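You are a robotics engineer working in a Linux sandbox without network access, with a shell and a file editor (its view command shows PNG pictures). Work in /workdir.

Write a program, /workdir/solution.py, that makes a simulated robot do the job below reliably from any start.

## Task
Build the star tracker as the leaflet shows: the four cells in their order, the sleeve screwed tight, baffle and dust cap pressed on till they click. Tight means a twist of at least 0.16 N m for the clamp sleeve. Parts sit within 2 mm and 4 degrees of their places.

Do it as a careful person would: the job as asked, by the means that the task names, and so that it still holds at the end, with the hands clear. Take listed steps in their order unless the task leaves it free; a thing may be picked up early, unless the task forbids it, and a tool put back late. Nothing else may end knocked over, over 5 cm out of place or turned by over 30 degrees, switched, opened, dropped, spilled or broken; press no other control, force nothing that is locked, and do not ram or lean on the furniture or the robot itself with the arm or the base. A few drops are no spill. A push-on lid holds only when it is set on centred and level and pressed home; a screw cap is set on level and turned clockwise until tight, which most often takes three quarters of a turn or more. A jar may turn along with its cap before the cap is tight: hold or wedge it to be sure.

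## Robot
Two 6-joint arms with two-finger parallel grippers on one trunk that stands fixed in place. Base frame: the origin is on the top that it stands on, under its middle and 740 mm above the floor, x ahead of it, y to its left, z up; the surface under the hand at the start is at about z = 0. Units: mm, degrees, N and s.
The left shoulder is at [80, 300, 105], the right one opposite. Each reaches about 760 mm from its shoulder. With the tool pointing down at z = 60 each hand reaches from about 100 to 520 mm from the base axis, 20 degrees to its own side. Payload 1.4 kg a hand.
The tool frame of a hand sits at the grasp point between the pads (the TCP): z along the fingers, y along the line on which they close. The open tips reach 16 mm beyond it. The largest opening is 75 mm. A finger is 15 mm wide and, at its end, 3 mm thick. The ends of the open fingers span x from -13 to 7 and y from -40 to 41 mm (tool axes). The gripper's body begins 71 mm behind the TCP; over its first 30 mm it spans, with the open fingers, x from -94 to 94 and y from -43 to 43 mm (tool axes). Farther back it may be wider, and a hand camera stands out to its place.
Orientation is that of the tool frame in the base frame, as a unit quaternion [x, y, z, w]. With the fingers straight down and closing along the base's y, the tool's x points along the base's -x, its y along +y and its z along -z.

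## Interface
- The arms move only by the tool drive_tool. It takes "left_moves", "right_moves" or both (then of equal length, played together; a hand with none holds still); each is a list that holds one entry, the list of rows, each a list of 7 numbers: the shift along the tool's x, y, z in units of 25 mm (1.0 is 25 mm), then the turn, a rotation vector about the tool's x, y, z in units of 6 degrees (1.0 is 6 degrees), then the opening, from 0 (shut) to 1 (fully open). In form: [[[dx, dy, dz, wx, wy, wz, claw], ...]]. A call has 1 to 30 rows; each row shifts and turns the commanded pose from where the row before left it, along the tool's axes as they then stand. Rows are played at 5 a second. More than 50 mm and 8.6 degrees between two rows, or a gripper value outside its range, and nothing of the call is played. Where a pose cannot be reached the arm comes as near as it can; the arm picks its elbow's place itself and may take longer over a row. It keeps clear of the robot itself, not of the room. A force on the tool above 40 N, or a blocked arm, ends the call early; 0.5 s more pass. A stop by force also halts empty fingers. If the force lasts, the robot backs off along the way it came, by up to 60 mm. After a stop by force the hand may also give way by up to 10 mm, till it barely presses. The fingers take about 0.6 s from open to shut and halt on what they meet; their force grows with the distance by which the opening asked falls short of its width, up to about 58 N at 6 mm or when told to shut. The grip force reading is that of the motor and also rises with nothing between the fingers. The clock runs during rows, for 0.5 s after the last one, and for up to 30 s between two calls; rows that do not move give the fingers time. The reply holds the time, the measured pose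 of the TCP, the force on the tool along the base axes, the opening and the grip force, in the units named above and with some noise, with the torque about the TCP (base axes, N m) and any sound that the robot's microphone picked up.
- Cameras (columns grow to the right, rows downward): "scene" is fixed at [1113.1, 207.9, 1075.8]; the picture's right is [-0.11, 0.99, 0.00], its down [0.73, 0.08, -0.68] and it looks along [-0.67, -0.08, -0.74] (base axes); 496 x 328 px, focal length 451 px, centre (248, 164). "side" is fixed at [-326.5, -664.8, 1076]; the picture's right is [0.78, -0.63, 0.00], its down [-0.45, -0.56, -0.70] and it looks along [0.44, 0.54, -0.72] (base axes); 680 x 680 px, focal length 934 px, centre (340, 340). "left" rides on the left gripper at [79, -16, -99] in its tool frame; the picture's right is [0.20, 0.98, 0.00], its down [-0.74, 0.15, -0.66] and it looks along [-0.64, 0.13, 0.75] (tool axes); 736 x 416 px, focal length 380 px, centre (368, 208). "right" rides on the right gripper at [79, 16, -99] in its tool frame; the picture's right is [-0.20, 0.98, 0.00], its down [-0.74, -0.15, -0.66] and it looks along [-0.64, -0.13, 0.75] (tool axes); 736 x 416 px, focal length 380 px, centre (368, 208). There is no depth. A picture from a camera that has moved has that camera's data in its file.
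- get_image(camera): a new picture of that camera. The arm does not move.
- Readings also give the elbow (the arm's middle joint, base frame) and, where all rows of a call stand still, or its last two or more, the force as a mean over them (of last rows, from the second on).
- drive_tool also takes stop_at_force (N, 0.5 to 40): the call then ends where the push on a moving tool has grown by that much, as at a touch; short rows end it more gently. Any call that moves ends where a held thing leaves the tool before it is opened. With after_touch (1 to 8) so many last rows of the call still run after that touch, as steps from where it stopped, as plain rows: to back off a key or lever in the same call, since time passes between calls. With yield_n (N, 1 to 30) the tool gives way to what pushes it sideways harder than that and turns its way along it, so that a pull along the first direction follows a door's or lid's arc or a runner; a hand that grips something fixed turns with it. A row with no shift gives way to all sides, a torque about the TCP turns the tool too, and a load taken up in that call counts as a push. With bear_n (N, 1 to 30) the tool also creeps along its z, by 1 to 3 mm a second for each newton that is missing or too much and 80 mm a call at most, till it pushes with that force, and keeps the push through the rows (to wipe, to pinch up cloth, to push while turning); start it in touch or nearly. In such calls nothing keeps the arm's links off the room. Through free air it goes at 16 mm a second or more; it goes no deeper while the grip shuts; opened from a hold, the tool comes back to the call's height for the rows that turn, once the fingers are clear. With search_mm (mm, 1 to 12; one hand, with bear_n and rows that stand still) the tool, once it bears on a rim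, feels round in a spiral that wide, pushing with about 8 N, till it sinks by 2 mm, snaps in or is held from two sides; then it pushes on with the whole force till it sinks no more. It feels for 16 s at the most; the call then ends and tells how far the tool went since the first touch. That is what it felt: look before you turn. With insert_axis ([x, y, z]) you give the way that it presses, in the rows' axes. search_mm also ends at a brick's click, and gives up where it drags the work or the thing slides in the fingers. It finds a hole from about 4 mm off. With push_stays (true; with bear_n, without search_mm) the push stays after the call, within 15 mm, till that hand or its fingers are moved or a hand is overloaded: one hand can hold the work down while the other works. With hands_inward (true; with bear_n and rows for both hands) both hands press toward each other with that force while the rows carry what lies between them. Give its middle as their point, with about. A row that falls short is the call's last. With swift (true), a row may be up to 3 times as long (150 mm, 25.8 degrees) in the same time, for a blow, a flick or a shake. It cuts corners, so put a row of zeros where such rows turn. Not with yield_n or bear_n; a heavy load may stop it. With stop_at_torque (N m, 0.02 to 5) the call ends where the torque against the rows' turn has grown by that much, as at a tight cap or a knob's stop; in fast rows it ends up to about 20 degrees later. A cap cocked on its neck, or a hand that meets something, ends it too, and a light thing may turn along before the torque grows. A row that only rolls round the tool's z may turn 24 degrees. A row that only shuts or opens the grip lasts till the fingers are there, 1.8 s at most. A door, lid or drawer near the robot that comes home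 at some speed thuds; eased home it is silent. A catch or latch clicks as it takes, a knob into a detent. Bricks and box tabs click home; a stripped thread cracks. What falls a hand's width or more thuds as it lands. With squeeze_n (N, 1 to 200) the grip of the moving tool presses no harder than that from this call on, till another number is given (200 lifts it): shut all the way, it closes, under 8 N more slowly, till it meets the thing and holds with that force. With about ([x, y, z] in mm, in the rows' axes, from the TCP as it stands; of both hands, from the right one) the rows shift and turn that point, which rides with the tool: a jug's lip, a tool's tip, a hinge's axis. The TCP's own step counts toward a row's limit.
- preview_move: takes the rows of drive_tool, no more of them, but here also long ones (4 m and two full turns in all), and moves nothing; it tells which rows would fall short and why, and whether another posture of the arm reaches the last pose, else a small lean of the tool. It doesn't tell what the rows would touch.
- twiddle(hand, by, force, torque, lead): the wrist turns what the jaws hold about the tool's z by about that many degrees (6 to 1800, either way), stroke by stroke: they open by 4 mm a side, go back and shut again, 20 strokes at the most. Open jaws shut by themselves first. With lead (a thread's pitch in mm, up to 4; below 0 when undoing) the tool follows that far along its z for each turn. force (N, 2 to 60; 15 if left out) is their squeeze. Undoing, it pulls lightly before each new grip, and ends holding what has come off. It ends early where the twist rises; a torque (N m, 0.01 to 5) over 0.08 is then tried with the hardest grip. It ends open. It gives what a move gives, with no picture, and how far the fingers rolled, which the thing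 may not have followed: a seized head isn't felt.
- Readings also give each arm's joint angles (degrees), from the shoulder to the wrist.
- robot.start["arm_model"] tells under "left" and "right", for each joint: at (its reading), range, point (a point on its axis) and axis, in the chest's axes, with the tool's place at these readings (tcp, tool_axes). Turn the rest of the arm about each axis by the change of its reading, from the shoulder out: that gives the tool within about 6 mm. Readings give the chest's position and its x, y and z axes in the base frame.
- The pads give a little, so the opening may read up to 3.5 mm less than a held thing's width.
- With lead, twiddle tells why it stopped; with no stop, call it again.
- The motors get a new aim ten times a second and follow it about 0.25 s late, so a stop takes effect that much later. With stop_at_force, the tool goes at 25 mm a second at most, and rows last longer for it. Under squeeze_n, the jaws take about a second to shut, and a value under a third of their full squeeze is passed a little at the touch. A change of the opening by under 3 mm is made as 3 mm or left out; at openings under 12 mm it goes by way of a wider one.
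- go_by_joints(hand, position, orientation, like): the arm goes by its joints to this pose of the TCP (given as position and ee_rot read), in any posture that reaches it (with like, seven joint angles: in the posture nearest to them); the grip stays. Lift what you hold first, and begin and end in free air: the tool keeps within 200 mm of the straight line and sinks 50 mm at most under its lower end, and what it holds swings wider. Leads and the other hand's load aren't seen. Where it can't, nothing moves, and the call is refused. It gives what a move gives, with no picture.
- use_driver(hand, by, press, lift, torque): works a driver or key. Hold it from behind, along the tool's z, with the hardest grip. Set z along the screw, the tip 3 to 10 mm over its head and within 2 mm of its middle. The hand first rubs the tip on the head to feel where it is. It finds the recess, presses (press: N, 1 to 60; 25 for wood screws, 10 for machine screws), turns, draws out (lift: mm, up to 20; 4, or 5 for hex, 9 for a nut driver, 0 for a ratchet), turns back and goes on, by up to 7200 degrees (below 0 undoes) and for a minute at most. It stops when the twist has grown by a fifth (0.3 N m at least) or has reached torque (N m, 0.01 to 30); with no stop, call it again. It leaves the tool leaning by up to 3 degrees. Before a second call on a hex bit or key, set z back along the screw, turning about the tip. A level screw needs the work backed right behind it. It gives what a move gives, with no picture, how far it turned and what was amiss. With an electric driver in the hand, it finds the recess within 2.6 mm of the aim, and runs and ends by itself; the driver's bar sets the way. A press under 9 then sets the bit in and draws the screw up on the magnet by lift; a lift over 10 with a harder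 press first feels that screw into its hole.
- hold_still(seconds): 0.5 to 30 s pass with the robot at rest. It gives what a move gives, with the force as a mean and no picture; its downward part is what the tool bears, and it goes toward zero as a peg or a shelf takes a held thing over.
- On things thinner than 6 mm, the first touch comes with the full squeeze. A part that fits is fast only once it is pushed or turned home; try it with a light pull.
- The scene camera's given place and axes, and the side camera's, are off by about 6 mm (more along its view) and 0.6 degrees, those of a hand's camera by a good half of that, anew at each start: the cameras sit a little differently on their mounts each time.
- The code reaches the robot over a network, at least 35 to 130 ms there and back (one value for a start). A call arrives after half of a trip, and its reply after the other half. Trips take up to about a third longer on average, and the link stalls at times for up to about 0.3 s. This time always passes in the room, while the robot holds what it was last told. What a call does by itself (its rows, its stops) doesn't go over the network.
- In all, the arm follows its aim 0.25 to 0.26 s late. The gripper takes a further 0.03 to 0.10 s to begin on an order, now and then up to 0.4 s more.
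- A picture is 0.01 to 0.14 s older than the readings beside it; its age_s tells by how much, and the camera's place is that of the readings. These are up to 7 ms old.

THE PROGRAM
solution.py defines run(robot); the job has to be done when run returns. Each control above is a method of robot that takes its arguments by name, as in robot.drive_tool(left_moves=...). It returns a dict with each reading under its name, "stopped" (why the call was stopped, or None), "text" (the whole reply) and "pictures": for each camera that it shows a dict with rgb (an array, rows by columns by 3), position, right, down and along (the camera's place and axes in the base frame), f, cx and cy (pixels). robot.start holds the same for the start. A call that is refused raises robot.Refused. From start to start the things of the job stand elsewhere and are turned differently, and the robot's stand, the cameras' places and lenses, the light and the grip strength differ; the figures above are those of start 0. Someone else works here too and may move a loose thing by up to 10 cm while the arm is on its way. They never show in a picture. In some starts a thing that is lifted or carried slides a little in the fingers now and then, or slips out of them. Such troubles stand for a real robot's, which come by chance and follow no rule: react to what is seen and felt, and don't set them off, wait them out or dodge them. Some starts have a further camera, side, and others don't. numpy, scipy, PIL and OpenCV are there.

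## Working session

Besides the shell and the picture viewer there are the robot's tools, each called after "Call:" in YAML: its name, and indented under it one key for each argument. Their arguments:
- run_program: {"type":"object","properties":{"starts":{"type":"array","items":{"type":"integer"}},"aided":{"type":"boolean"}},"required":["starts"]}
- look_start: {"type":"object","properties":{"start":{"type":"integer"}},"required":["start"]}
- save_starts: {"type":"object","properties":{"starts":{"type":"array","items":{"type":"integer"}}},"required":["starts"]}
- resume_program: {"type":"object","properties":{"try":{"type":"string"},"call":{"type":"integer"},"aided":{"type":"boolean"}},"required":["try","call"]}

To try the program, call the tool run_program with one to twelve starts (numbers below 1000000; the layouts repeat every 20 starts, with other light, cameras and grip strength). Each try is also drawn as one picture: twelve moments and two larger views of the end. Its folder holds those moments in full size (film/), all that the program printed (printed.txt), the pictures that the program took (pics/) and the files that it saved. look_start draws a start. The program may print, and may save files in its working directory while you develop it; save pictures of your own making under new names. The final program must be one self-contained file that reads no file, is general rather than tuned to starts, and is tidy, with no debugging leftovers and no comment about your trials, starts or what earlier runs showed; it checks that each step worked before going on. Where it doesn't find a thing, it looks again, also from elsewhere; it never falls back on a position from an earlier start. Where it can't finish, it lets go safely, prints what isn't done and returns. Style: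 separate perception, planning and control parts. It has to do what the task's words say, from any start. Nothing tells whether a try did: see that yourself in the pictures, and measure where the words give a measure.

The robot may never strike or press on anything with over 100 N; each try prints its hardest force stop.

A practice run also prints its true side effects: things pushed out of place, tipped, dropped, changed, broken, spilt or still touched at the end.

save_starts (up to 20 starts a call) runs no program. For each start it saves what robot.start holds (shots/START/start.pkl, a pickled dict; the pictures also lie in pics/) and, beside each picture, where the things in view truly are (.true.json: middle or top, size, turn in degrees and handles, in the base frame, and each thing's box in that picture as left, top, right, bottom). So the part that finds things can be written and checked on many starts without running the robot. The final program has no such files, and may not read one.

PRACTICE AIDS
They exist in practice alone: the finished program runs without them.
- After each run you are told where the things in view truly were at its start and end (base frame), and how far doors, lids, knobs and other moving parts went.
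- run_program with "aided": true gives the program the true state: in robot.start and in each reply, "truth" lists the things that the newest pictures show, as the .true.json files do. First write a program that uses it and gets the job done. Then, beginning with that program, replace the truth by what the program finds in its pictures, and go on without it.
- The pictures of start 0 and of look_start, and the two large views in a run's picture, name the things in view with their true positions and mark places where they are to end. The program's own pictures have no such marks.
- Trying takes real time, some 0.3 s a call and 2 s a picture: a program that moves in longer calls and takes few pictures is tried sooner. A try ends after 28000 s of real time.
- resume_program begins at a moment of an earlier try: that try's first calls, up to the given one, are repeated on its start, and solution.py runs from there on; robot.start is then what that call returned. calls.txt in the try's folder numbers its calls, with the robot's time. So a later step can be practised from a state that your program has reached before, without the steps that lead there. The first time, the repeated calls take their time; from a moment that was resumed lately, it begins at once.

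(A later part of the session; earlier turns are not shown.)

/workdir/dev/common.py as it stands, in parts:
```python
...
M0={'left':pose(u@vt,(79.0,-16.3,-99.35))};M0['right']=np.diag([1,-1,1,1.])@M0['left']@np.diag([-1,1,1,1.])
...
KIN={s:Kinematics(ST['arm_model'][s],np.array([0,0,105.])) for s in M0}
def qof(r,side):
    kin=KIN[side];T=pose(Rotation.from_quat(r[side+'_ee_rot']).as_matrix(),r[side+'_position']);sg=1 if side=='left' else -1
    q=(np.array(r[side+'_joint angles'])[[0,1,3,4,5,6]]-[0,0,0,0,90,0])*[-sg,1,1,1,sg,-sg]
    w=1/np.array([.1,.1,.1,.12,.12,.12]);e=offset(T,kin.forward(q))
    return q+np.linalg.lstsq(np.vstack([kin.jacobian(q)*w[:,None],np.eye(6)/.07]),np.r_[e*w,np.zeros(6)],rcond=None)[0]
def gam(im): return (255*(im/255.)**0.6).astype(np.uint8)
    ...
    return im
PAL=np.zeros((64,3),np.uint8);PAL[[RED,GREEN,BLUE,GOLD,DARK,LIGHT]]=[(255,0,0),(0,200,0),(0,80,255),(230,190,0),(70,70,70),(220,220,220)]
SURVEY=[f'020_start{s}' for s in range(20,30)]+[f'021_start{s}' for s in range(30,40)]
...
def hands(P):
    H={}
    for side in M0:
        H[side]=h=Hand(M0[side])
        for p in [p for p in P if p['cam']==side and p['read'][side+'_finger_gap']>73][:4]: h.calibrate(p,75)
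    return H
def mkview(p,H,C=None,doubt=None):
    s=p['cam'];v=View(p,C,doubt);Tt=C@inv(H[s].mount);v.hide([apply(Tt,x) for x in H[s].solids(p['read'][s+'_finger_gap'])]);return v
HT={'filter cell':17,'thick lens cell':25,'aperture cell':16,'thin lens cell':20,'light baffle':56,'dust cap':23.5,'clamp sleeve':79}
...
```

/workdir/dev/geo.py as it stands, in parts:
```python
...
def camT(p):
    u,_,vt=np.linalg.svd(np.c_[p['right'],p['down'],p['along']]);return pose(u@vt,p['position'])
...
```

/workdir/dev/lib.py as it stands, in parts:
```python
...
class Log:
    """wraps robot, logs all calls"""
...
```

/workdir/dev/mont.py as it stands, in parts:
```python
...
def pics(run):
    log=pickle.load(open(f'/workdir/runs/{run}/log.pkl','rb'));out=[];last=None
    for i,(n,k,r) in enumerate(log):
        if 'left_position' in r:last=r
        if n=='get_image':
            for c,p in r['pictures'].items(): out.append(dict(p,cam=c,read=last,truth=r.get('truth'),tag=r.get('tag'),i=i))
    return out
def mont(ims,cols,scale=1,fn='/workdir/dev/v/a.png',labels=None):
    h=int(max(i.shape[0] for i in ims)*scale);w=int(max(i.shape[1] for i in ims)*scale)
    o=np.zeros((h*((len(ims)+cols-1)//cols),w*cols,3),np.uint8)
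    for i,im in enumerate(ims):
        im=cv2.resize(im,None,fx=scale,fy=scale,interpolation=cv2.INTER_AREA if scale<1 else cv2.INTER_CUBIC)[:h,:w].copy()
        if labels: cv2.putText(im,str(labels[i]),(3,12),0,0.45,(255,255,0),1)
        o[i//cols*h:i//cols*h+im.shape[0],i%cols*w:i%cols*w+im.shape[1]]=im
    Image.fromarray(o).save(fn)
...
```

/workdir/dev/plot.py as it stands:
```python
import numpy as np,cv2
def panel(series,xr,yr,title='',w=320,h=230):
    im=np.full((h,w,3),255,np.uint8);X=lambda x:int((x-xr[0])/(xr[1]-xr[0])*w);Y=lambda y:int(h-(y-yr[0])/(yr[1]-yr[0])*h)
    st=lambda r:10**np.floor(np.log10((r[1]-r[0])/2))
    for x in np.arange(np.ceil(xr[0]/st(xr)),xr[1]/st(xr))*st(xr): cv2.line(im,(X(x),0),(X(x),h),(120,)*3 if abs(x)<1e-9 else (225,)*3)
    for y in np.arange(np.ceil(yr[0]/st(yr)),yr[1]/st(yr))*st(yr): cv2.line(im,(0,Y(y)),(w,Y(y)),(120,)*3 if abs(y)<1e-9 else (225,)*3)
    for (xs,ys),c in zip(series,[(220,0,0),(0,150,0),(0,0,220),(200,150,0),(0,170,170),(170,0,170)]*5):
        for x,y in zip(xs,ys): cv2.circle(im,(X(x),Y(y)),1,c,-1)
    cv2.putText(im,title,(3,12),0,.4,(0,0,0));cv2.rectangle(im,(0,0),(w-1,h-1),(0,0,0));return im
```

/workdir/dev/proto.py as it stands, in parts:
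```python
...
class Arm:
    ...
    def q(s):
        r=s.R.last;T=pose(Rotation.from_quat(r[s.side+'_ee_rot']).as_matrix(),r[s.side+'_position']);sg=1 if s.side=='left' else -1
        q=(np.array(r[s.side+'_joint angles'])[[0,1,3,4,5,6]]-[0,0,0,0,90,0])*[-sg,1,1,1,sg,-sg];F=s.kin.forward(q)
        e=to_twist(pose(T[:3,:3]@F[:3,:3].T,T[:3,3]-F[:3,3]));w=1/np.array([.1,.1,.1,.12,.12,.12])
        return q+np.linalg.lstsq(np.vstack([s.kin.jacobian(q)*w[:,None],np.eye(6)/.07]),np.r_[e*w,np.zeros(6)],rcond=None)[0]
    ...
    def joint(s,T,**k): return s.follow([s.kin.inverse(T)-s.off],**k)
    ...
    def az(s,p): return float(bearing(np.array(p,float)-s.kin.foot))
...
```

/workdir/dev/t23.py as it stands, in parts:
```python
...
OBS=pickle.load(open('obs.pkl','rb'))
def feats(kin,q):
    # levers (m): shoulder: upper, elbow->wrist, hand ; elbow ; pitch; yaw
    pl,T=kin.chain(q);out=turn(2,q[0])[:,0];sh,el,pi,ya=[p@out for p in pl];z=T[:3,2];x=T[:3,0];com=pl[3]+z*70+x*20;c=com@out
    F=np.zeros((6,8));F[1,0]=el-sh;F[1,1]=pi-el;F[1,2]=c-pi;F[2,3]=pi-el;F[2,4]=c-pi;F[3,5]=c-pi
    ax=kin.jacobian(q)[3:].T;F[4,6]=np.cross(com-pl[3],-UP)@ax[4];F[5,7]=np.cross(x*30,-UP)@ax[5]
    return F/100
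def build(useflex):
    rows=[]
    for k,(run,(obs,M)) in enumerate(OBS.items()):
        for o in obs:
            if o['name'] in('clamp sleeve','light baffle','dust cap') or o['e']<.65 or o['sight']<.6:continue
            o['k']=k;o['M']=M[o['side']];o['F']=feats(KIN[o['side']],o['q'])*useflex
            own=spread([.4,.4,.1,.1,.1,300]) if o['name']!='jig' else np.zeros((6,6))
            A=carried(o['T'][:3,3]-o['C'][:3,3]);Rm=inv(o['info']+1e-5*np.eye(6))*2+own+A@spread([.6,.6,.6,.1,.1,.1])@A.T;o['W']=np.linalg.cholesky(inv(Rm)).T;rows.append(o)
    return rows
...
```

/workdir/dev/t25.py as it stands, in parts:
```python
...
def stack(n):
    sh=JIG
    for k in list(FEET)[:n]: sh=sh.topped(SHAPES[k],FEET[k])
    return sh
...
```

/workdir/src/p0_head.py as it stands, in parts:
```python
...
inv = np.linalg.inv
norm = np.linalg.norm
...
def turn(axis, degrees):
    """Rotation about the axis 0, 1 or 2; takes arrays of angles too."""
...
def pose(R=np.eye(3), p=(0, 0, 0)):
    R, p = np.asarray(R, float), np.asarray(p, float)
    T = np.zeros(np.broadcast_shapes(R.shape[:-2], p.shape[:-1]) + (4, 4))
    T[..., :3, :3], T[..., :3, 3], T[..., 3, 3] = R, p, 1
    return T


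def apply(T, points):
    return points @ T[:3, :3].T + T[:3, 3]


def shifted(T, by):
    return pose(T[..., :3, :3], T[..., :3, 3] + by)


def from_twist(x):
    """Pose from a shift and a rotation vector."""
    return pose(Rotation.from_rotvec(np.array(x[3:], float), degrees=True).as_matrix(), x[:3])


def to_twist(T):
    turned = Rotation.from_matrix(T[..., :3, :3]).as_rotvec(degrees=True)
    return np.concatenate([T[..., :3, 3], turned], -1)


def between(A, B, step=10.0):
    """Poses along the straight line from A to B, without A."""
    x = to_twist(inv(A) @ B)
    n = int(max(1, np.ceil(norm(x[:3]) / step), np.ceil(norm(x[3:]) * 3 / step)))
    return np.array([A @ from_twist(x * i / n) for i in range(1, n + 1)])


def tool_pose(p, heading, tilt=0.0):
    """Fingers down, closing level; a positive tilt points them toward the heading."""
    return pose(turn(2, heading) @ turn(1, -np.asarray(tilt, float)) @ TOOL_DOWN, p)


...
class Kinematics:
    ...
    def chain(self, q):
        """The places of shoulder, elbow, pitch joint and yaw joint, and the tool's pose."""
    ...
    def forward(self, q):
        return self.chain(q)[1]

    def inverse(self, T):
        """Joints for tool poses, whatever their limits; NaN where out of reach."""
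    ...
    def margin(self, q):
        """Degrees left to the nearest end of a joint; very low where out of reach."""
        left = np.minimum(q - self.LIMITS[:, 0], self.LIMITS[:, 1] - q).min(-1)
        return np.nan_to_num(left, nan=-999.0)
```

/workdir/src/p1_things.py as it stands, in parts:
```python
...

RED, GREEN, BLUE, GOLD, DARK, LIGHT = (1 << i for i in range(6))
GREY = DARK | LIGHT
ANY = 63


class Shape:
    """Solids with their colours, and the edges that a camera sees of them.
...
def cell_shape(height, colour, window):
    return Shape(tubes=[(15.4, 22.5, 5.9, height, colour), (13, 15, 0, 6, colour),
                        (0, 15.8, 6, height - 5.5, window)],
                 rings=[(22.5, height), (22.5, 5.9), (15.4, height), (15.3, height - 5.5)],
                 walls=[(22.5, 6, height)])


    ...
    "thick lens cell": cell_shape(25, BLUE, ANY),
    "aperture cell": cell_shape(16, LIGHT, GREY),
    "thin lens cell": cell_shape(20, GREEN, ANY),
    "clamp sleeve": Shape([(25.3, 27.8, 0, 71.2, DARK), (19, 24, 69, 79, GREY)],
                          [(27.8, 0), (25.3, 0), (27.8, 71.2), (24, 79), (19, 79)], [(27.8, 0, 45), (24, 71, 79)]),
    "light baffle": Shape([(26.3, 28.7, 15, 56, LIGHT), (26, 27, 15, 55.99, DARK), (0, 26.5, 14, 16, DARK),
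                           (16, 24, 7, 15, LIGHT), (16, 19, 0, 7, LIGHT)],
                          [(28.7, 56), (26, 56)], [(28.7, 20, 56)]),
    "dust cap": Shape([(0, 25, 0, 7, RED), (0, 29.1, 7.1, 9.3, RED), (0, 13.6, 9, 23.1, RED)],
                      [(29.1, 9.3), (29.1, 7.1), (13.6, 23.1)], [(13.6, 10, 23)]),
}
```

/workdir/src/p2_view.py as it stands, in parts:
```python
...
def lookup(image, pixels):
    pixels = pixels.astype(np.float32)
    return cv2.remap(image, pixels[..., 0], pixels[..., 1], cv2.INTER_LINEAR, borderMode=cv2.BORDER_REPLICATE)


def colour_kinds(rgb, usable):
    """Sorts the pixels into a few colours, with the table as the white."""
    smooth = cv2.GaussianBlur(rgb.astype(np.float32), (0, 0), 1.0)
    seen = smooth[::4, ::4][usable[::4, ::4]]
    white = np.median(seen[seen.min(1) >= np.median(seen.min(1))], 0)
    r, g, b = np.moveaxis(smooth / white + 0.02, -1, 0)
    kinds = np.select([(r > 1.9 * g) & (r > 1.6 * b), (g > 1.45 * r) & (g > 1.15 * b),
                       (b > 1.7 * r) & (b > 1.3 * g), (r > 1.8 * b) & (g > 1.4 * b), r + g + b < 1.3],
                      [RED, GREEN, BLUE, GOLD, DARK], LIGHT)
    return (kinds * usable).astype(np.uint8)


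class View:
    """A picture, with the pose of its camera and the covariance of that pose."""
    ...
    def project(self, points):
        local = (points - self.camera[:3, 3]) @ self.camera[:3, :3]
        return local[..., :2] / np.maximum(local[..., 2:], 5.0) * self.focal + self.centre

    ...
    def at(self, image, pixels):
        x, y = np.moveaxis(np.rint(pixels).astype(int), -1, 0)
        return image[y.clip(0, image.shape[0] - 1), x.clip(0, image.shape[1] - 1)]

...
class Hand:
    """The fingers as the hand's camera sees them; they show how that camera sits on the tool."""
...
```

View /workdir/dev/v/a.png

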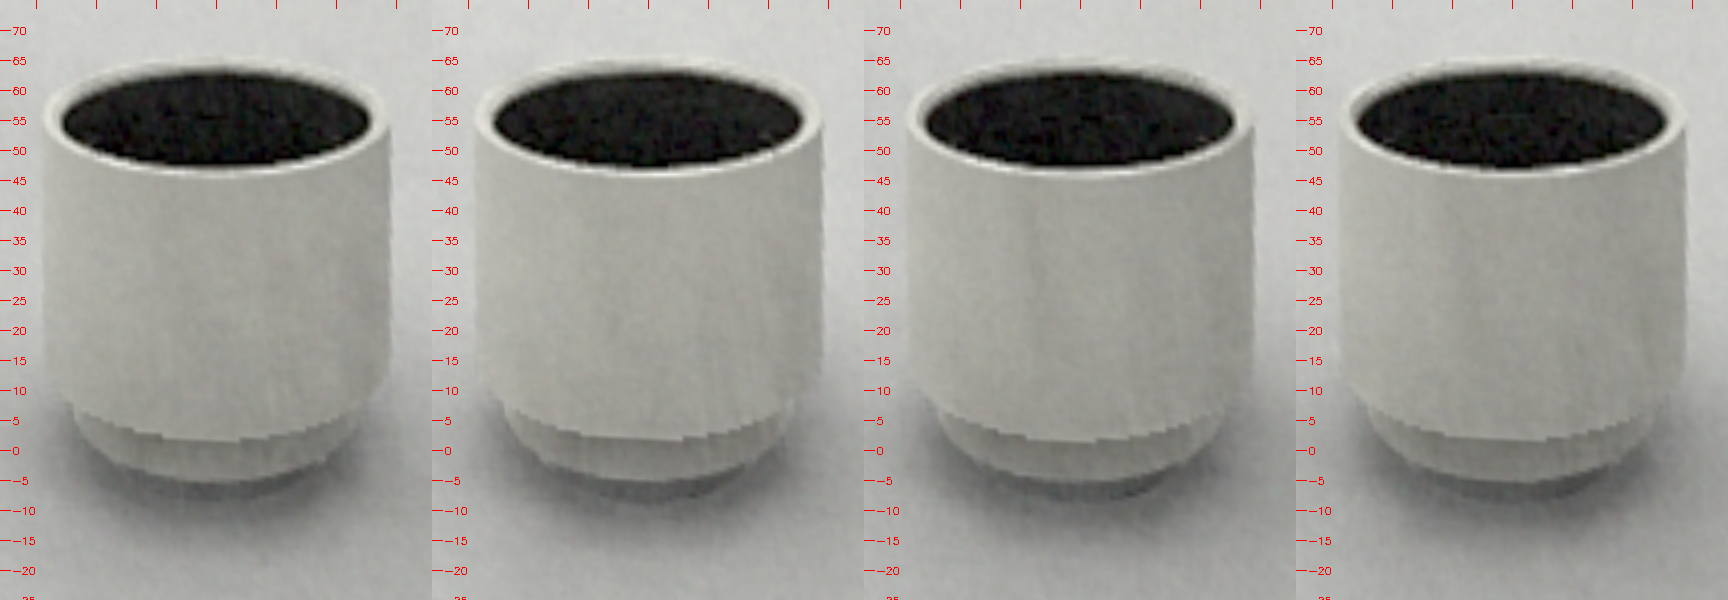

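```bash
cd /workdir && python3 - <<'E'
s=open('src/p1_things.py').read()
s=s.replace('''RED, GREEN, BLUE, GOLD, DARK, LIGHT = (1 << i for i in range(6))
GREY = DARK | LIGHT
ANY = 63
''','''RED, GREEN, BLUE, GOLD, BLACK, MID, WHITE = (1 << i for i in range(7))
DARK, LIGHT, GREY, ANY = BLACK | MID, MID | WHITE, BLACK | MID | WHITE, 127
''')
a=s.index('    "clamp sleeve": Shape');b=s.index('    "dust cap": Shape')
s=s[:a]+'''    "clamp sleeve": Shape([(25.3, 27.8, 0, 71.2, DARK), (19, 24, 69, 79, GREY)],
                          [(27.8, 0), (25.3, 0), (27.8, 71.2), (24, 79), (19, 79)],
                          [(27.8, 0, 42), (28.3, 43, 66), (24, 71, 79)]),
    "light baffle": Shape([(26.3, 28.8, 16, 55.7, LIGHT), (25.8, 27, 16, 55.3, BLACK), (0, 26.5, 16, 18, DARK),
                           (16, 24, 7, 17, LIGHT), (16, 19, 0, 8, LIGHT)],
                          [(28.8, 55.5), (25.8, 55.5), (28.8, 16), (24, 7)], [(28.8, 16, 55)]),
'''+s[b:]
s=s.replace('cell_shape(16, LIGHT, GREY)','cell_shape(16, LIGHT, DARK)').replace("[(29.1, 9.3), (29.1, 7.1), (13.6, 23.1)]","[(29.1, 9.3), (29.1, 7.1), (25, 0), (13.6, 23.1)]")
open('src/p1_things.py','w').write(s)
s=open('src/p2_view.py').read()
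s=s.replace('''(r > 1.8 * b) & (g > 1.4 * b), r + g + b < 1.3],
                      [RED, GREEN, BLUE, GOLD, DARK], LIGHT)''','''(r > 1.8 * b) & (g > 1.4 * b),
                       r + g + b < 0.9, r + g + b < 1.6],
                      [RED, GREEN, BLUE, GOLD, BLACK, MID], WHITE)''')
open('src/p2_view.py','w').write(s)
s=open('dev/common.py').read()
s=s.replace("PAL=np.zeros((64,3),np.uint8);PAL[[RED,GREEN,BLUE,GOLD,DARK,LIGHT]]=[(255,0,0),(0,200,0),(0,80,255),(230,190,0),(70,70,70),(220,220,220)]","PAL=np.zeros((128,3),np.uint8);PAL[[RED,GREEN,BLUE,GOLD,BLACK,MID,WHITE]]=[(255,0,0),(0,200,0),(0,80,255),(230,190,0),(50,50,50),(130,130,130),(220,220,220)]")
open('dev/common.py','w').write(s)
E
cd dev && python3 - <<'E'
from common import *
c,X=pickle.load(open('cal20.pkl','rb'));L=[]
ims=[]
for k,run in enumerate(SURVEY):
    tr={}
    P=pics(run)
    for p in P:
        for t in p['truth']:tr[t['name']]=t
    J=X[k,24:26];lf=tr.get('leaflet');ps={n:np.array(tr[n]['centre'][:2]) for n in HT if n in tr}
    R=turn(2,lf['yaw']+90)[:2,:2];loc={n:R.T@(p-lf['centre'][:2]) for n,p in ps.items()}
    f=lambda d:(lambda n:f'{n.split()[0][:5]} {d[n]:4.0f}')(min(d,key=d.get))
    print(run[-2:],'jig',J.round(),len(ps),'| mast',f({n:norm(p) for n,p in ps.items()}),'| foot',f({n:norm(np.abs(p)-[60,300]) for n,p in ps.items()}),'| pair',f({n:min(norm(p-q) for m,q in ps.items() if m!=n) for n,p in ps.items()}),'| plate',f({n:norm(np.maximum(np.abs(p-J)-[60,70],0)) for n,p in ps.items()}),
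      '| leaf',f({n:norm(np.maximum(np.abs(p)-[96,210],0)) for n,p in loc.items()}),lf['centre'][:2],lf['yaw']+90,'| far',f({n:-norm(np.abs(p)-[60,300]) for n,p in ps.items()}),'minx',f({n:p[0] for n,p in ps.items()}))
    if k in(1,4,13):
        H=hands(P);p=P[3];v=mkview(p,H,H['left'].mount);ims+=[gam(p['rgb']),PAL[v.kinds]]
mont(ims,2,.8)
print(lf)
E
```

```text
20 jig [283. 121.] 7 | mast clamp  156 | foot filte  119 | pair thin  102 | plate apert   63 | leaf thick   56 [595.0, 230.0] -10.0 | far thick -423 minx clamp  146
21 jig [277. -79.] 7 | mast filte  184 | foot filte  173 | pair apert  111 | plate light   64 | leaf clamp   84 [606.0, -74.0] -2.0 | far clamp -416 minx filte  122
22 jig [230. -30.] 7 | mast thin  103 | foot filte  158 | pair thin   98 | plate thick   44 | leaf thick   89 [519.0, -22.0] 0.0 | far thick -371 minx light   80
23 jig [ 279. -130.] 7 | mast dust  195 | foot thick  111 | pair filte  140 | plate clamp   29 | leaf apert   53 [541.0, -68.0] -1.0 | far apert -373 minx thick  157
24 jig [ 280. -181.] 7 | mast apert  154 | foot thick  113 | pair filte  116 | plate clamp   35 | leaf light   94 [593.0, -273.0] 9.0 | far light -418 minx apert  151
25 jig [283. -82.] 7 | mast thick  101 | foot clamp  171 | pair thin  114 | plate light   60 | leaf thin   63 [598.0, 35.0] -10.0 | far apert -449 minx thick   95
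26 jig [ 275. -180.] 7 | mast dust  205 | foot light  126 | pair apert  136 | plate dust   50 | leaf thick   80 [586.0, -269.0] 14.0 | far clamp -450 minx filte  141
27 jig [ 284. -180.] 7 | mast dust  251 | foot filte  131 | pair thick  124 | plate thin   52 | leaf light   70 [596.0, -205.0] -8.0 | far thick -438 minx filte  152
28 jig [281.  21.] 7 | mast apert  124 | foot apert  196 | pair thick   79 | plate thin   62 | leaf clamp   75 [608.0, -14.0] -1.0 | far clamp -474 minx apert   67
29 jig [281. -79.] 7 | mast dust  122 | foot filte  186 | pair thin   97 | plate clamp   25 | leaf clamp  144 [607.0, -87.0] 7.0 | far clamp -371 minx dust   64
30 jig [282.  19.] 7 | mast thin  168 | foot filte  155 | pair light  120 | plate thin   59 | leaf clamp  106 [592.0, 28.0] 11.0 | far clamp -411 minx thin  163
31 jig [282.  20.] 7 | mast light  185 | foot thick  183 | pair apert   94 | plate light   57 | leaf clamp   89 [618.0, 84.0] 1.0 | far clamp -435 minx light  170
32 jig [279. -81.] 7 | mast thick  175 | foot thick  165 | pair dust  107 | plate dust   30 | leaf filte   57 [588.0, -46.0] 1.0 | far dust -407 minx thick  103
33 jig [280. -26.] 7 | mast apert  154 | foot filte  202 | pair filte   97 | plate clamp   28 | leaf light   93 [585.0, -149.0] -8.0 | far clamp -406 minx apert  150
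34 jig [279. -81.] 7 | mast apert  112 | foot filte  180 | pair thick   91 | plate thin   17 | leaf clamp  147 [611.0, -154.0] 2.0 | far clamp -371 minx apert   70
35 jig [228. -31.] 7 | mast thin  108 | foot filte  133 | pair apert  112 | plate thin   61 | leaf apert  101 [560.0, -132.0] 0.0 | far apert -369 minx thick   91
36 jig [280.  20.] 7 | mast filte  165 | foot apert  166 | pair thick  133 | plate thick   84 | leaf clamp   66 [606.0, -43.0] 0.0 | far clamp -462 minx filte  114
37 jig [231. -29.] 7 | mast apert  180 | foot dust  146 | pair filte  109 | plate apert   31 | leaf light   93 [550.0, -87.0] -2.0 | far thin -372 minx dust   94
38 jig [ 285. -185.] 7 | mast apert  251 | foot dust  249 | pair thick  112 | plate thin   53 | leaf light   70 [583.0, -146.0] 1.0 | far clamp -426 minx dust  226
39 jig [ 280. -180.] 7 | mast dust  182 | foot light  115 | pair thin  111 | plate light   64 | leaf clamp   76 [608.0, -271.0] 1.0 | far clamp -474 minx dust  117
{'name': 'leaflet', 'centre': [608.0, -271.0, 133.0], 'size': [420.0, 193.0, 265.0], 'yaw': -89.0, 'tilt': 0, 'foot_top_z': [0.0, 265.0]}
```

View /workdir/dev/v/a.png

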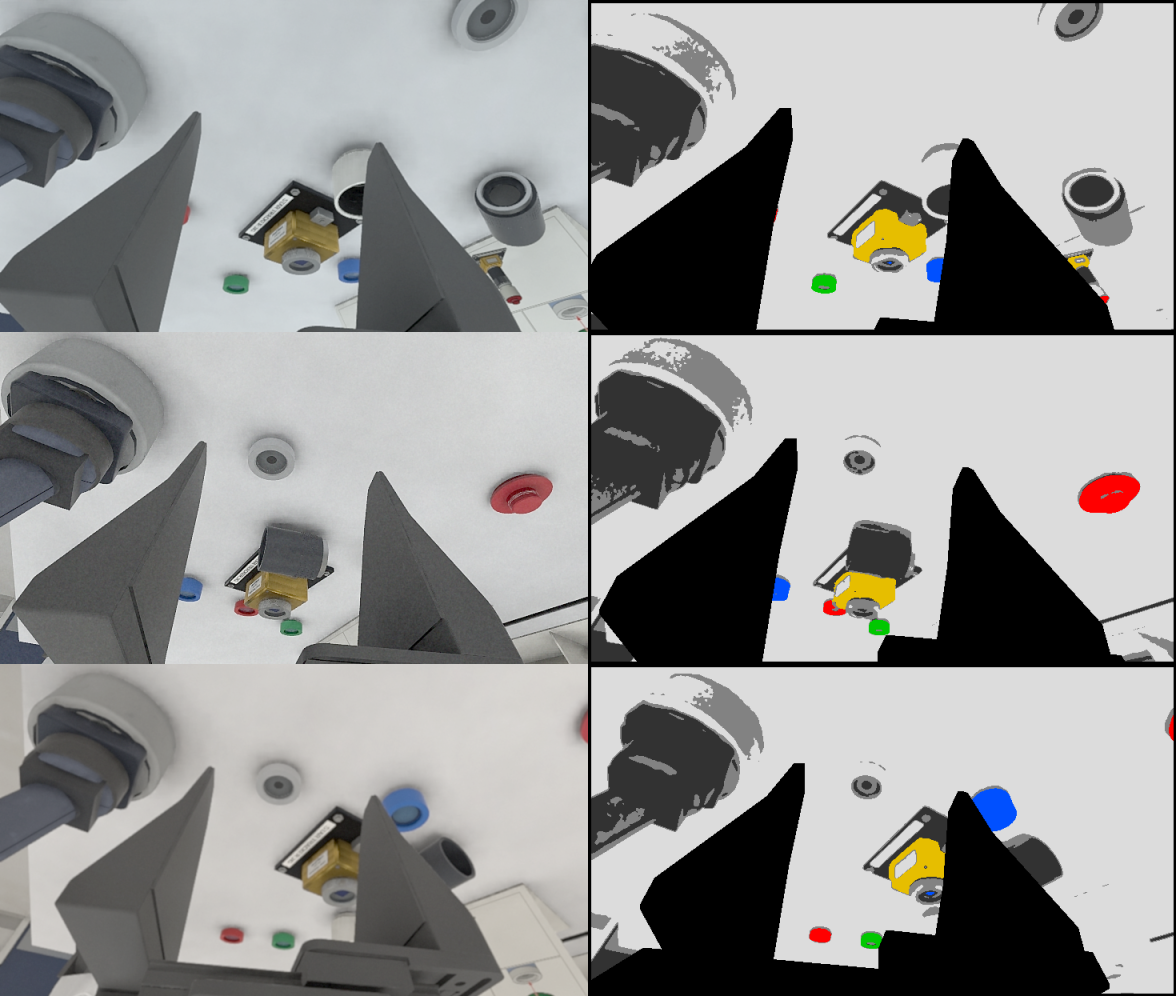

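```bash
cd /workdir/dev && cat > t27.py <<'E'
from common import *
exec(open('t23.py').read().split('def build')[0].split('\n',2)[2])
c,X=pickle.load(open('cal20.pkl','rb'));LEAN=float(sys.argv[1])
u,w=np.meshgrid(np.arange(240,-240,-.5),np.arange(320,-30,-.5));acc=[]
for k,(run,(obs,M)) in enumerate(OBS.items()):
    P=pics(run);H={s:Hand(M0[s]) for s in M}
    for s in M:H[s].mount=M[s]
    for p in P:
        lf=[t for t in p['truth'] if t['name']=='leaflet']
        if not lf or p['tag'][-1] not in '24':continue
        lf=lf[0];s=p['cam'];q=qof(p['read'],s);y=X[k][:12] if s=='left' else X[k][12:24];C=KIN[s].forward(q+y[:6]+feats(KIN[s],q)@c)@M[s]@from_twist(y[6:]);v=mkview(p,H,C)
        R=turn(2,lf['yaw']+90);T=pose(R@turn(1,LEAN),np.r_[lf['centre'][:2],0]-R[:,0]*96.5);px=v.project(apply(T,np.stack([0*u,u,w],-1)))
        im=lookup(gam(v.rgb),px).astype(np.float16);im[v.at(v.kinds,px)==0]=np.nan;acc.append(im[::2,::2])
import warnings;warnings.simplefilter('ignore')
im=np.nan_to_num(np.nanmedian(np.array(acc,np.float32),0)).astype(np.uint8);im=cv2.resize(im,None,fx=2.5,fy=2.5)
for y in range(-200,201,50):cv2.putText(im,f'|{y}',(int((240-y)*2.5)-2,12),0,.45,(255,0,0))
for z in range(0,301,25):cv2.putText(im,f'-{z}',(0,int((320-z)*2.5)+4),0,.45,(255,0,0))
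mont([im],1)
E
python3 t27.py 25
```

```text
(no output)
```

View /workdir/dev/v/a.png

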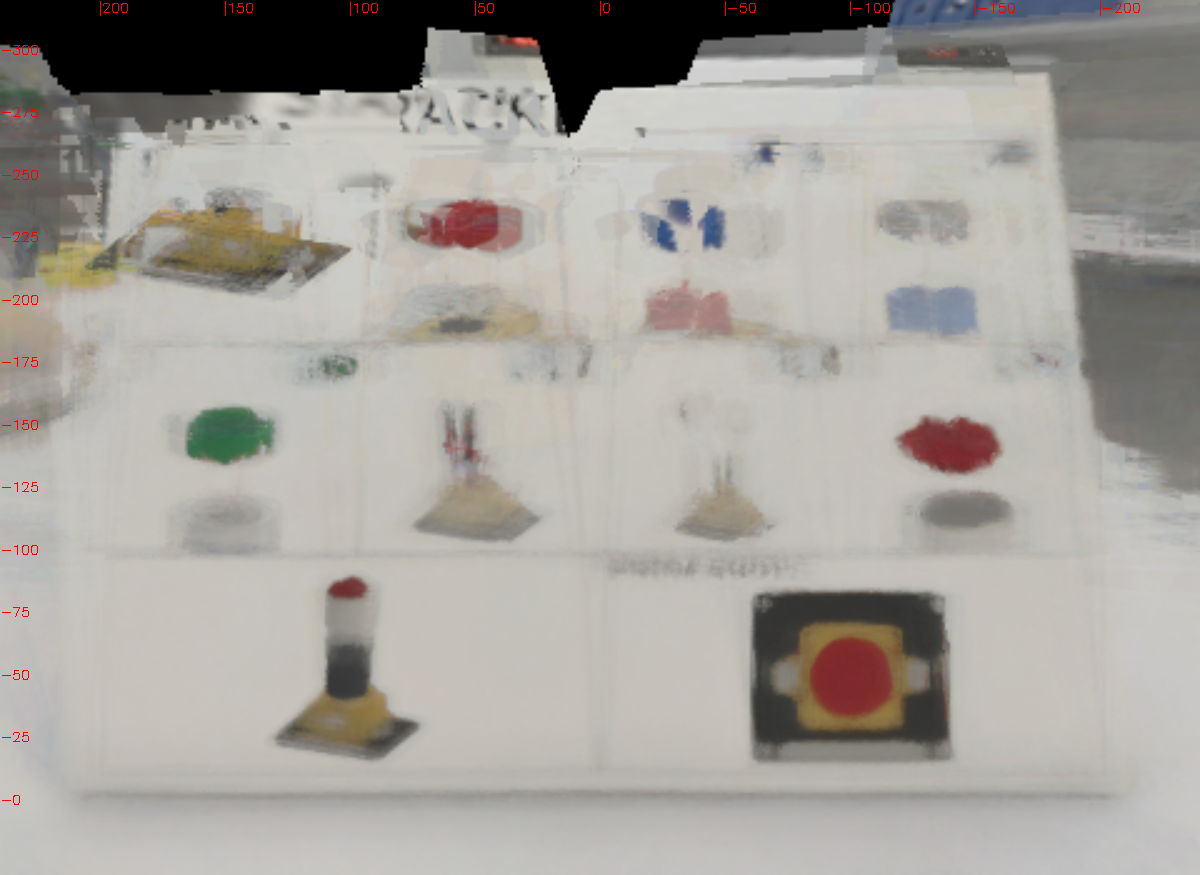

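```bash
cd /workdir/dev && sed -i 's/np.arange(320,-30,-.5)/np.arange(350,-30,-.5)/; s/(320-z)/(350-z)/; s/range(0,301,25)/range(0,351,25)/' t27.py && python3 t27.py 35
```

```text
(no output)
```

View /workdir/dev/v/a.png

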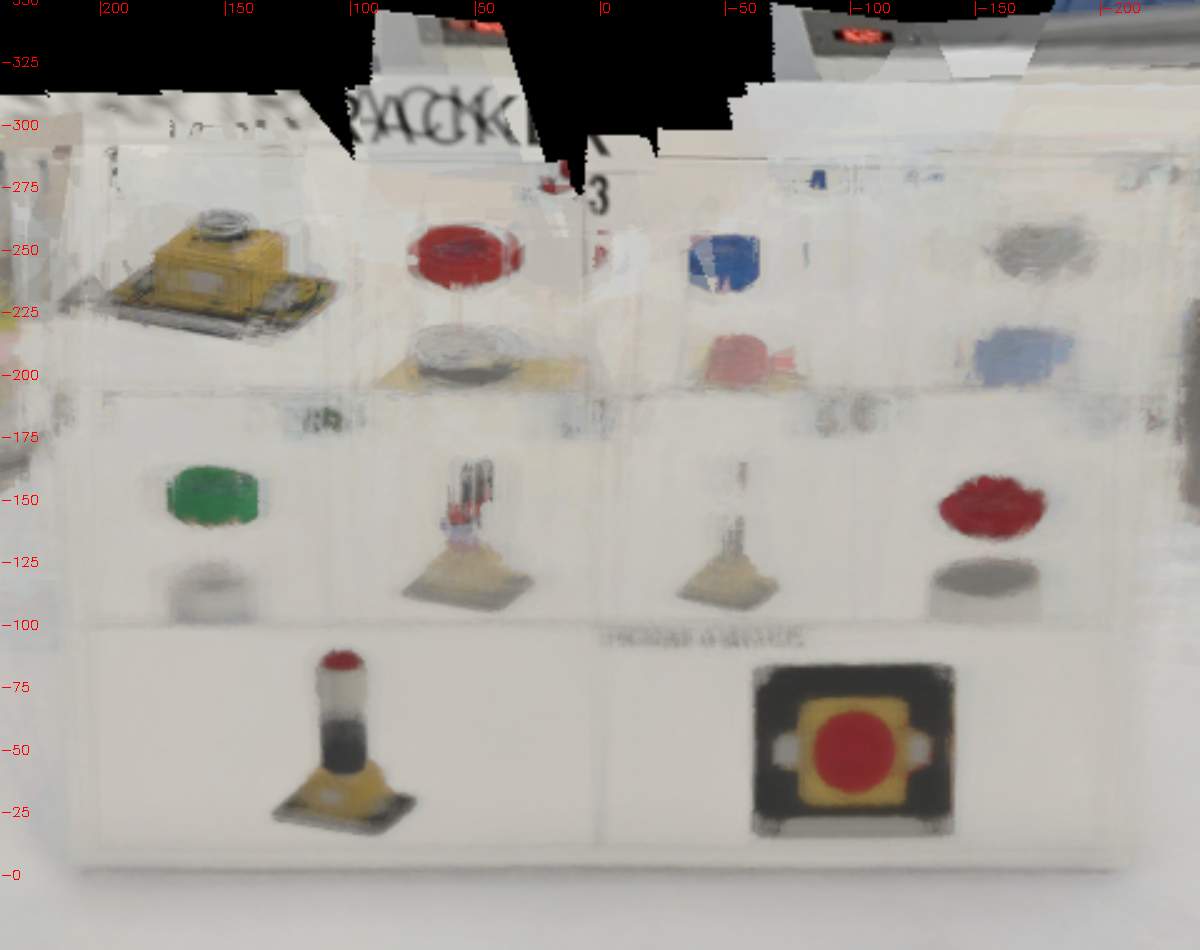

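```bash
cd /workdir/dev && cat > t28.py <<'E'
from common import *
from geo import camT
def hand(gap,near):
    f=[(6,1,15,1),(-6,1,14,1),(4,3,-12,4),(-27,2,-12,3),(-50,2,-36,3),(0,9,-35,8),(-25,8,-38,8),(-5,13,-58,12),(-35,13,-58,12),(-70,8,-55,9),(-86,12,-62,10)]
    b=[(-15,y,-85,18) for y in(-27,0,27)]+[(-73,y,-85,20) for y in(-25,25)]+[(-44,y,-88,20) for y in(-25,25)]+[(-44,0,-120,38),(-44,0,-166,40),(15,near*5,-115,14),(48,near*10,-115,14),(83,near*17,-105,26)]
    return np.array([(x,s*(gap/2+d),z,r) for s in(-1,1) for x,d,z,r in f]+b,float)
ims=[]
for st,cam,box in[(0,'side',None),(0,'scene',None),(3,'side',None),(5,'scene',None)]:
    S=pickle.load(open(f'/workdir/shots/{st}/start.pkl','rb'))
    if cam not in S['pictures']:continue
    p=S['pictures'][cam];v=View(p,camT(p),None);z=1.4 if cam=='side' else 2.4;im=cv2.resize(gam(p['rgb']),None,fx=z,fy=z,interpolation=cv2.INTER_CUBIC)
    def ball(c,r,col): cv2.circle(im,tuple(((v.project(c)+.5)*z).astype(int)),int(r*z*v.focal/((c-v.camera[:3,3])@v.camera[:3,2])),col,1)
    for s in M0:
        pl,T=KIN[s].chain(qof(S,s))
        for x in hand(75,-1 if s=='left' else 1):ball(apply(T,x[:3]),x[3],(255,255,0))
        for c,r in[(pl[2],42),(pl[1],55),(pl[0],55),((pl[1]+pl[2])/2,45),((pl[1]+pl[0])/2,45)]:ball(c,r,(0,255,0))
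        t=np.linspace(0,6.3,40)
        for r,h in((45,0),(45,70),(100,0)):
            for c in KIN[s].foot+np.c_[r*np.cos(t),r*np.sin(t),0*t+h]:ball(c,1,(255,0,255))
    for r,h in((60,0),(60,35),(45,100),(25,200),(25,350)):
        for c in np.c_[r*np.cos(t),r*np.sin(t),0*t+h]:ball(c,1,(255,0,255))
    ims.append(im[60:760,:950] if cam=='side' else im[60:760,60:1010])
mont(ims[:2],2)
E
python3 t28.py
```

```text
(no output)
```

View /workdir/dev/v/a.png

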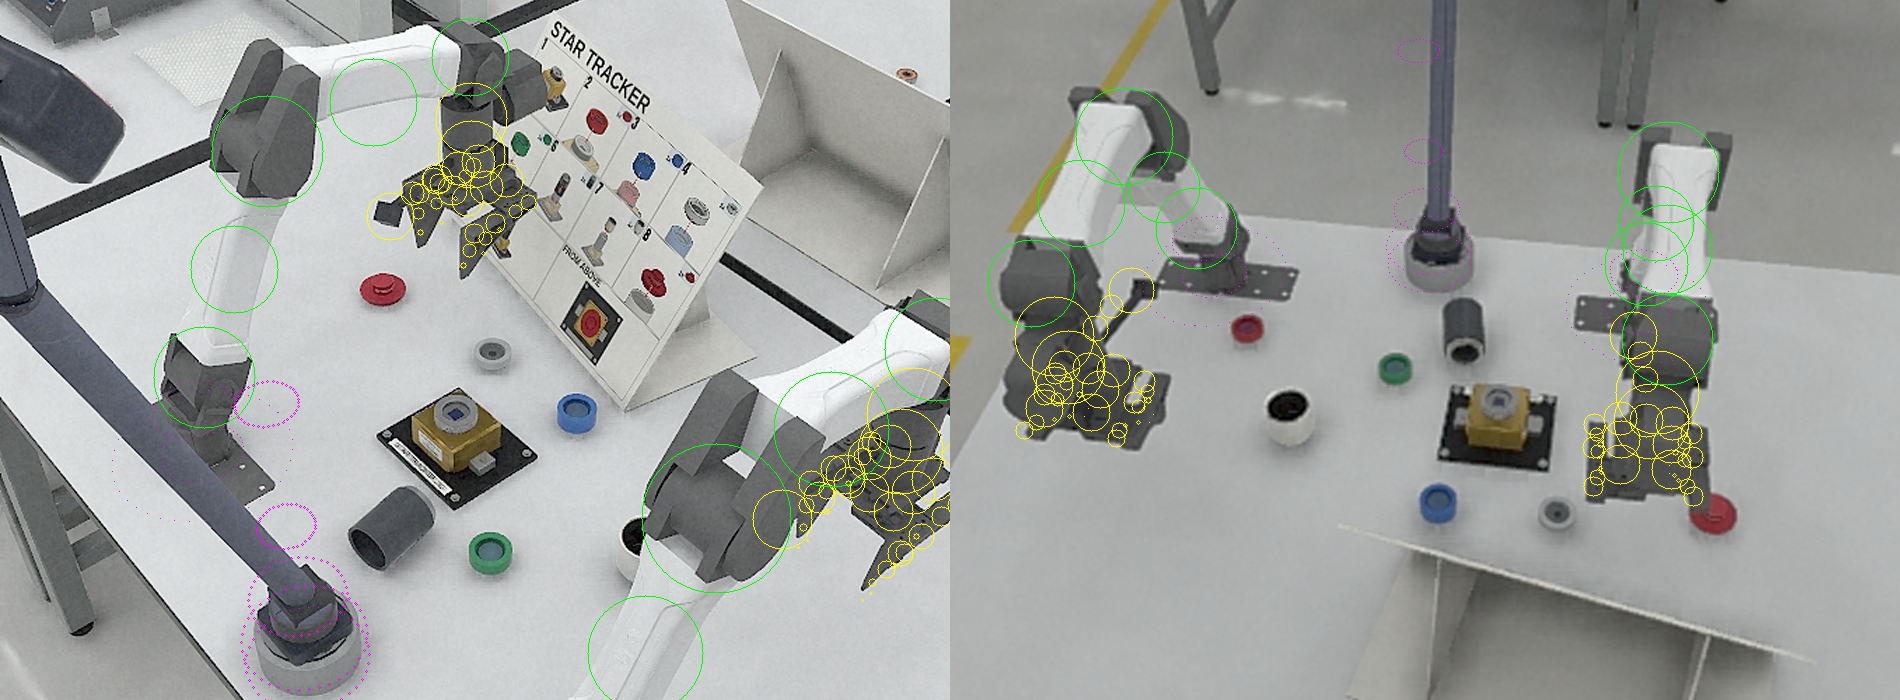

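```bash
cd /workdir && cat > solution.py <<'E'
import sys;sys.path.insert(0,'/workdir/dev')
from proto import *
def run(robot):
    R=Log(robot);A=Arm(R,'left');A.off*=0;A.joint(tool_pose(A.kin.foot+[210,0,160],0,10));A.joint(tool_pose(A.kin.foot+turn(2,-60)@[220,0,150],-60,10));out=[]
    rng=np.random.default_rng(0);n=0
    while n<260:
        if n%2: b=rng.uniform(-30,70);p=turn(2,b)@[rng.uniform(70,135),0,0]+[0,0,25]
        else: b=rng.uniform(-70,30);p=A.kin.foot+turn(2,b)@[rng.uniform(80,170),0,25]
        T=tool_pose(p,A.az(p)+rng.uniform(-110,110),rng.uniform(-25,30));U=shifted(T,[0,0,90]);q=A.kin.inverse(np.array([U,T]))
        if A.kin.margin(q).min()<3:continue
        n+=1;Ts=np.concatenate([A.kin.forward(np.linspace(A.cmd,q[0],20)),between(U,T,10)]);d=to_twist(inv(Ts[:-1])@Ts[1:])
        r=robot.preview_move(left_moves=[[[*map(float,x[:3]/25),*map(float,x[3:]/6),1.] for x in d]]);out.append((Ts,r['text']))
    pickle.dump(out,open('prev.pkl','wb'));print(r.keys())
E
```

```text
(no output)
```

Call:
run_program:
  starts: [38]

```text
start 38: the program ran to its end; ended at 42 s after 262 calls; force stops 0; side effects: none; picture: runs/022_start38/film.png
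truly, at the start (base frame, mm): filter cell middle [403.0, -400.0, 9.0], turned -176.0 degrees; thick lens cell middle [327.0, 163.0, 13.0], turned 96.0 degrees; aperture cell middle [250.0, -25.0, 8.0], turned -78.0 degrees; thin lens cell middle [381.0, -76.0, 10.0], turned -34.0 degrees; clamp sleeve middle [412.0, 60.0, 28.0], turned -138.0 degrees; light baffle middle [419.0, -252.0, 28.0], turned -61.0 degrees; dust cap middle [226.0, 114.0, 12.0], turned -121.0 degrees; leaflet middle [583.0, -146.0, 133.0], turned -89.0 degrees
truly, at the end (base frame, mm): filter cell middle [403.0, -400.0, 9.0], turned -176.0 degrees; thick lens cell middle [327.0, 163.0, 13.0], turned 96.0 degrees; aperture cell middle [250.0, -25.0, 8.0], turned -78.0 degrees; thin lens cell middle [381.0, -76.0, 10.0], turned -34.0 degrees; clamp sleeve middle [412.0, 60.0, 28.0], turned -138.0 degrees; light baffle middle [419.0, -252.0, 28.0], turned -61.0 degrees; dust cap middle [226.0, 114.0, 12.0], turned -121.0 degrees; leaflet middle [583.0, -146.0, 133.0], turned -89.0 degrees
dict_keys(['stopped', 'text', 'left hand would fall short', 'pictures'])
```

```bash
cd /workdir/dev && cat > t29.py <<'E'
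from common import *
import re,collections
exec(open('t28.py').read().split('ims=[]')[0].split('\n',2)[2])
O=pickle.load(open('/workdir/runs/022_start38/prev.pkl','rb'))
c=collections.Counter(re.sub(r'[-\d.]+','#',t)[:330] for _,t in O)
for t,n in c.most_common(7):print(n,repr(t))
print([t for _,t in O if 'row' in t][:2])
E
python3 t29.py
```

```text
126 'every row is in reach'
14 "left hand would fall short: row #, # (row #: the arm would meet the robot's body; short by # mm and # degrees; no clear posture reaches the last pose from here; it does with the tool turned by [#, #, #] degrees about the base axes)"
14 "left hand would fall short: row #, #, #, #, #, #, #, #, # (row #: the arm would meet the robot's body; short by # mm and # degrees; no clear posture reaches the last pose from here; it does with the tool turned by [#, #, #] degrees about the base axes)"
11 "left hand would fall short: row #, #, #, # (row #: the arm would meet the robot's body; short by # mm and # degrees; no clear posture reaches the last pose from here; it does with the tool turned by [#, #, #] degrees about the base axes)"
8 "left hand would fall short: row # (row #: the arm would meet the robot's body; short by # mm and # degrees; no clear posture reaches the last pose from here; it does with the tool turned by [#, #, #] degrees about the base axes)"
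8 "left hand would fall short: row #, #, #, #, #, #, #, #, #, # (row #: the arm would meet the robot's body; short by # mm and # degrees; no clear posture reaches the last pose from here)"
8 "left hand would fall short: row #, #, #, #, #, #, #, #, #, # (row #: the arm would meet the robot's body; short by # mm and # degrees; no clear posture reaches the last pose from here; it does with the tool turned by [#, #, #] degrees about the base axes)"
['every row is in reach', 'every row is in reach']
```

```bash
cd /workdir/dev && cat > t29.py <<'E'
from common import *
import re,collections
from plot import panel
exec(open('t28.py').read().split('ims=[]')[0].split('\n',2)[2])
O=pickle.load(open('/workdir/runs/022_start38/prev.pkl','rb'));K=KIN['left'];Hs=hand(75,-1);ims=[]
print(collections.Counter(re.findall(r'row \d+: ([^;]*);',t)[0] for _,t in O if 'short' in t))
def pts(T):
    q=K.inverse(T);pl,_=K.chain(q);P=apply(T,Hs[:,:3]);ax=turn(2,q[0])@turn(1,q[1]+q[2]+q[3]-90)[:,2];return np.vstack([P,pl[3]+ax*60,pl[2]]),np.r_[Hs[:,3],35,42],q
for kind in(0,1):
    good=[];bad=[]
    for Ts,t in O[kind::2] :
        first=int(re.findall(r'row (\d+)',t)[0]) if 'short' in t else 99
        for i,T in enumerate(Ts[1:],1):
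            if i>first:break
            P,r,q=pts(T)
            if kind==1: P=P;d=norm(P[:,:2],axis=1)-r
            else: P=(P-K.foot)@turn(2,q[0]);d=norm(P[:,:2],axis=1)-r
            if i<first: good+=[(a,z) for a,z in zip(d,P[:,2])]
            else: j=d.argmin();bad.append((d[j],P[j,2],j,i))
    good=np.array(good);bad=np.array(bad);ims.append(panel([((),()),good.T,((),())],(-20,200),(0,400),w=600,h=600))
    for d,z,j,i in bad:cv2.putText(ims[-1],str(int(j)),(int((d+20)/220*600)-5,int(600-z*1.5)+4),0,.4,(255,0,0))
mont(ims,2)
E
python3 t29.py
```

```text
Counter({"the arm would meet the robot's body": 134})
```

View /workdir/dev/v/a.png

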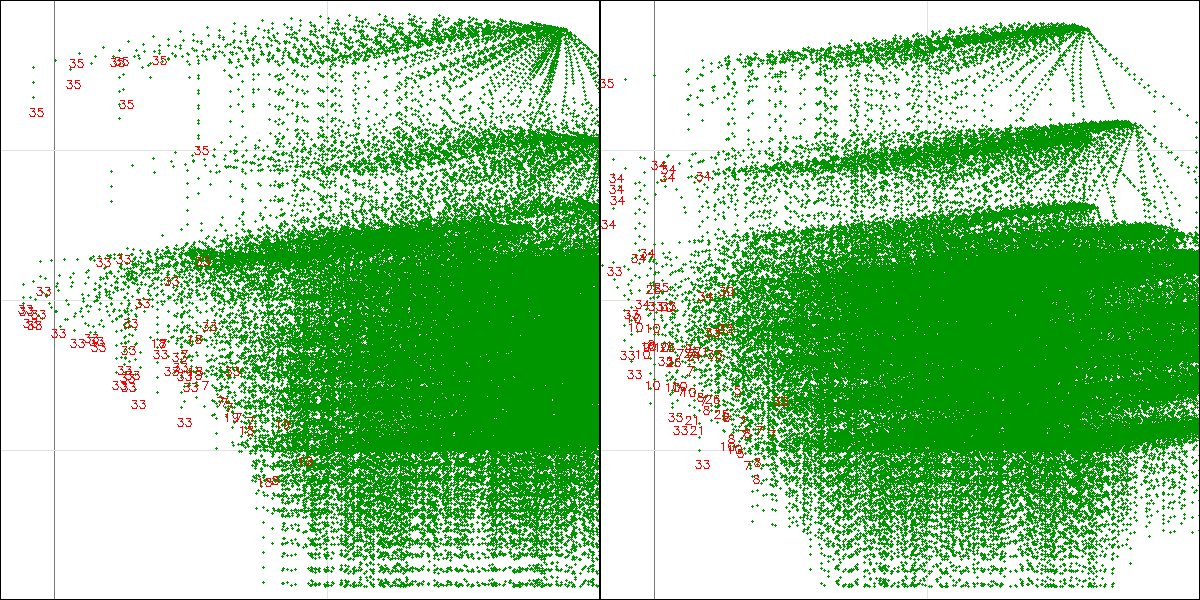

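```bash
cd /workdir/dev && cat > t30.py <<'E'
from common import *
import re
exec(open('t28.py').read().split('ims=[]')[0].split('\n',2)[2])
O=pickle.load(open('/workdir/runs/022_start38/prev.pkl','rb'));K=KIN['left'];Hs=hand(75,-1)
def cyl(P,r,h): d=np.stack([norm(P[...,:2],axis=-1)-r,P[...,2]-h],-1);return norm(np.maximum(d,0),axis=-1)+np.minimum(d.max(-1),0)
def cl(T):
    q=K.inverse(T);pl,_=K.chain(q);P=apply(T,Hs[:,:3]);ax=turn(2,q[0])@turn(1,q[1]+q[2]+q[3]-90)[:,2];P=np.vstack([P,pl[3]+ax*55,pl[2]]);r=np.r_[Hs[:,3],35,40]
    o=[(cyl(P,a,h)-r).min() for a,h in((55,45),(42,130),(20,700))]
    o+=[(norm(P-(pl[0]+f*(pl[1]-pl[0])),axis=1)-r-a)[:-1].min() for f,a in((0,55),(.25,40),(.5,38),(.75,40))];return o
for kind in(0,1):
    good=[];bad=[]
    for Ts,t in O[kind::2] :
        first=int(re.findall(r'row (\d+)',t)[0]) if 'short' in t else 99
        if first<99:bad.append(cl(Ts[first]))
        good+=[cl(T) for T in Ts[12:first]]
    good=np.array(good);bad=np.array(bad);print('good min',np.percentile(good,[0,1],axis=0).round())
    print('bad',sorted([(int(b.min()),int(b.argmin())) for b in bad]))
E
python3 t30.py
```

```text
good min [[ 49.  27.  41. -19. -15.  -6.  37.]
 [ 77.  47.  48.  -8.  -8.   8.  46.]]
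bad [(-24, 3), (-21, 3), (-21, 3), (-21, 4), (-20, 3), (-18, 3), (-17, 3), (-17, 4), (-16, 3), (-16, 4), (-16, 4), (-15, 3), (-15, 3), (-15, 3), (-15, 4), (-15, 4), (-14, 3), (-14, 3), (-14, 3), (-14, 3), (-14, 4), (-14, 4), (-13, 3), (-13, 4), (-13, 4), (-13, 4), (-12, 3), (-12, 4), (-11, 3), (-11, 3), (-10, 3), (-10, 3), (-9, 3), (-9, 3), (-9, 3), (-9, 3), (-9, 4), (-9, 4), (-8, 3), (-8, 3), (-8, 3), (-7, 3), (-7, 3), (-7, 3), (-7, 3), (-7, 3), (-6, 3), (-6, 3), (-6, 4), (-5, 3), (-5, 3), (-4, 3), (-3, 3), (0, 3), (0, 3), (6, 3), (8, 3), (11, 3), (11, 3), (16, 3)]
good min [[  0. -33. -47.  -1.  28.  41.  70.]
 [  5. -18. -31.  28.  42.  59.  78.]]
bad [(-36, 2), (-36, 2), (-35, 2), (-34, 1), (-33, 1), (-33, 2), (-32, 2), (-32, 2), (-30, 2), (-29, 2), (-28, 2), (-28, 2), (-28, 2), (-27, 2), (-26, 1), (-25, 1), (-25, 2), (-23, 2), (-23, 2), (-22, 2), (-21, 1), (-21, 1), (-21, 2), (-21, 2), (-21, 2), (-21, 2), (-20, 1), (-20, 2), (-20, 2), (-18, 1), (-18, 2), (-18, 2), (-17, 2), (-17, 2), (-17, 2), (-17, 2), (-16, 1), (-16, 2), (-16, 2), (-15, 1), (-15, 1), (-15, 1), (-15, 1), (-14, 1), (-14, 2), (-14, 2), (-14, 2), (-13, 1), (-13, 1), (-13, 1), (-13, 1), (-12, 2), (-10, 1), (-9, 1), (-9, 1), (-9, 1), (-9, 1), (-9, 1), (-8, 2), (-7, 1), (-7, 1), (-7, 2), (-7, 2), (-6, 0), (-6, 2), (-5, 0), (-4, 0), (-4, 1), (-4, 2), (-3, 0), (-3, 1), (-2, 1), (0, 0), (0, 2)]
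```

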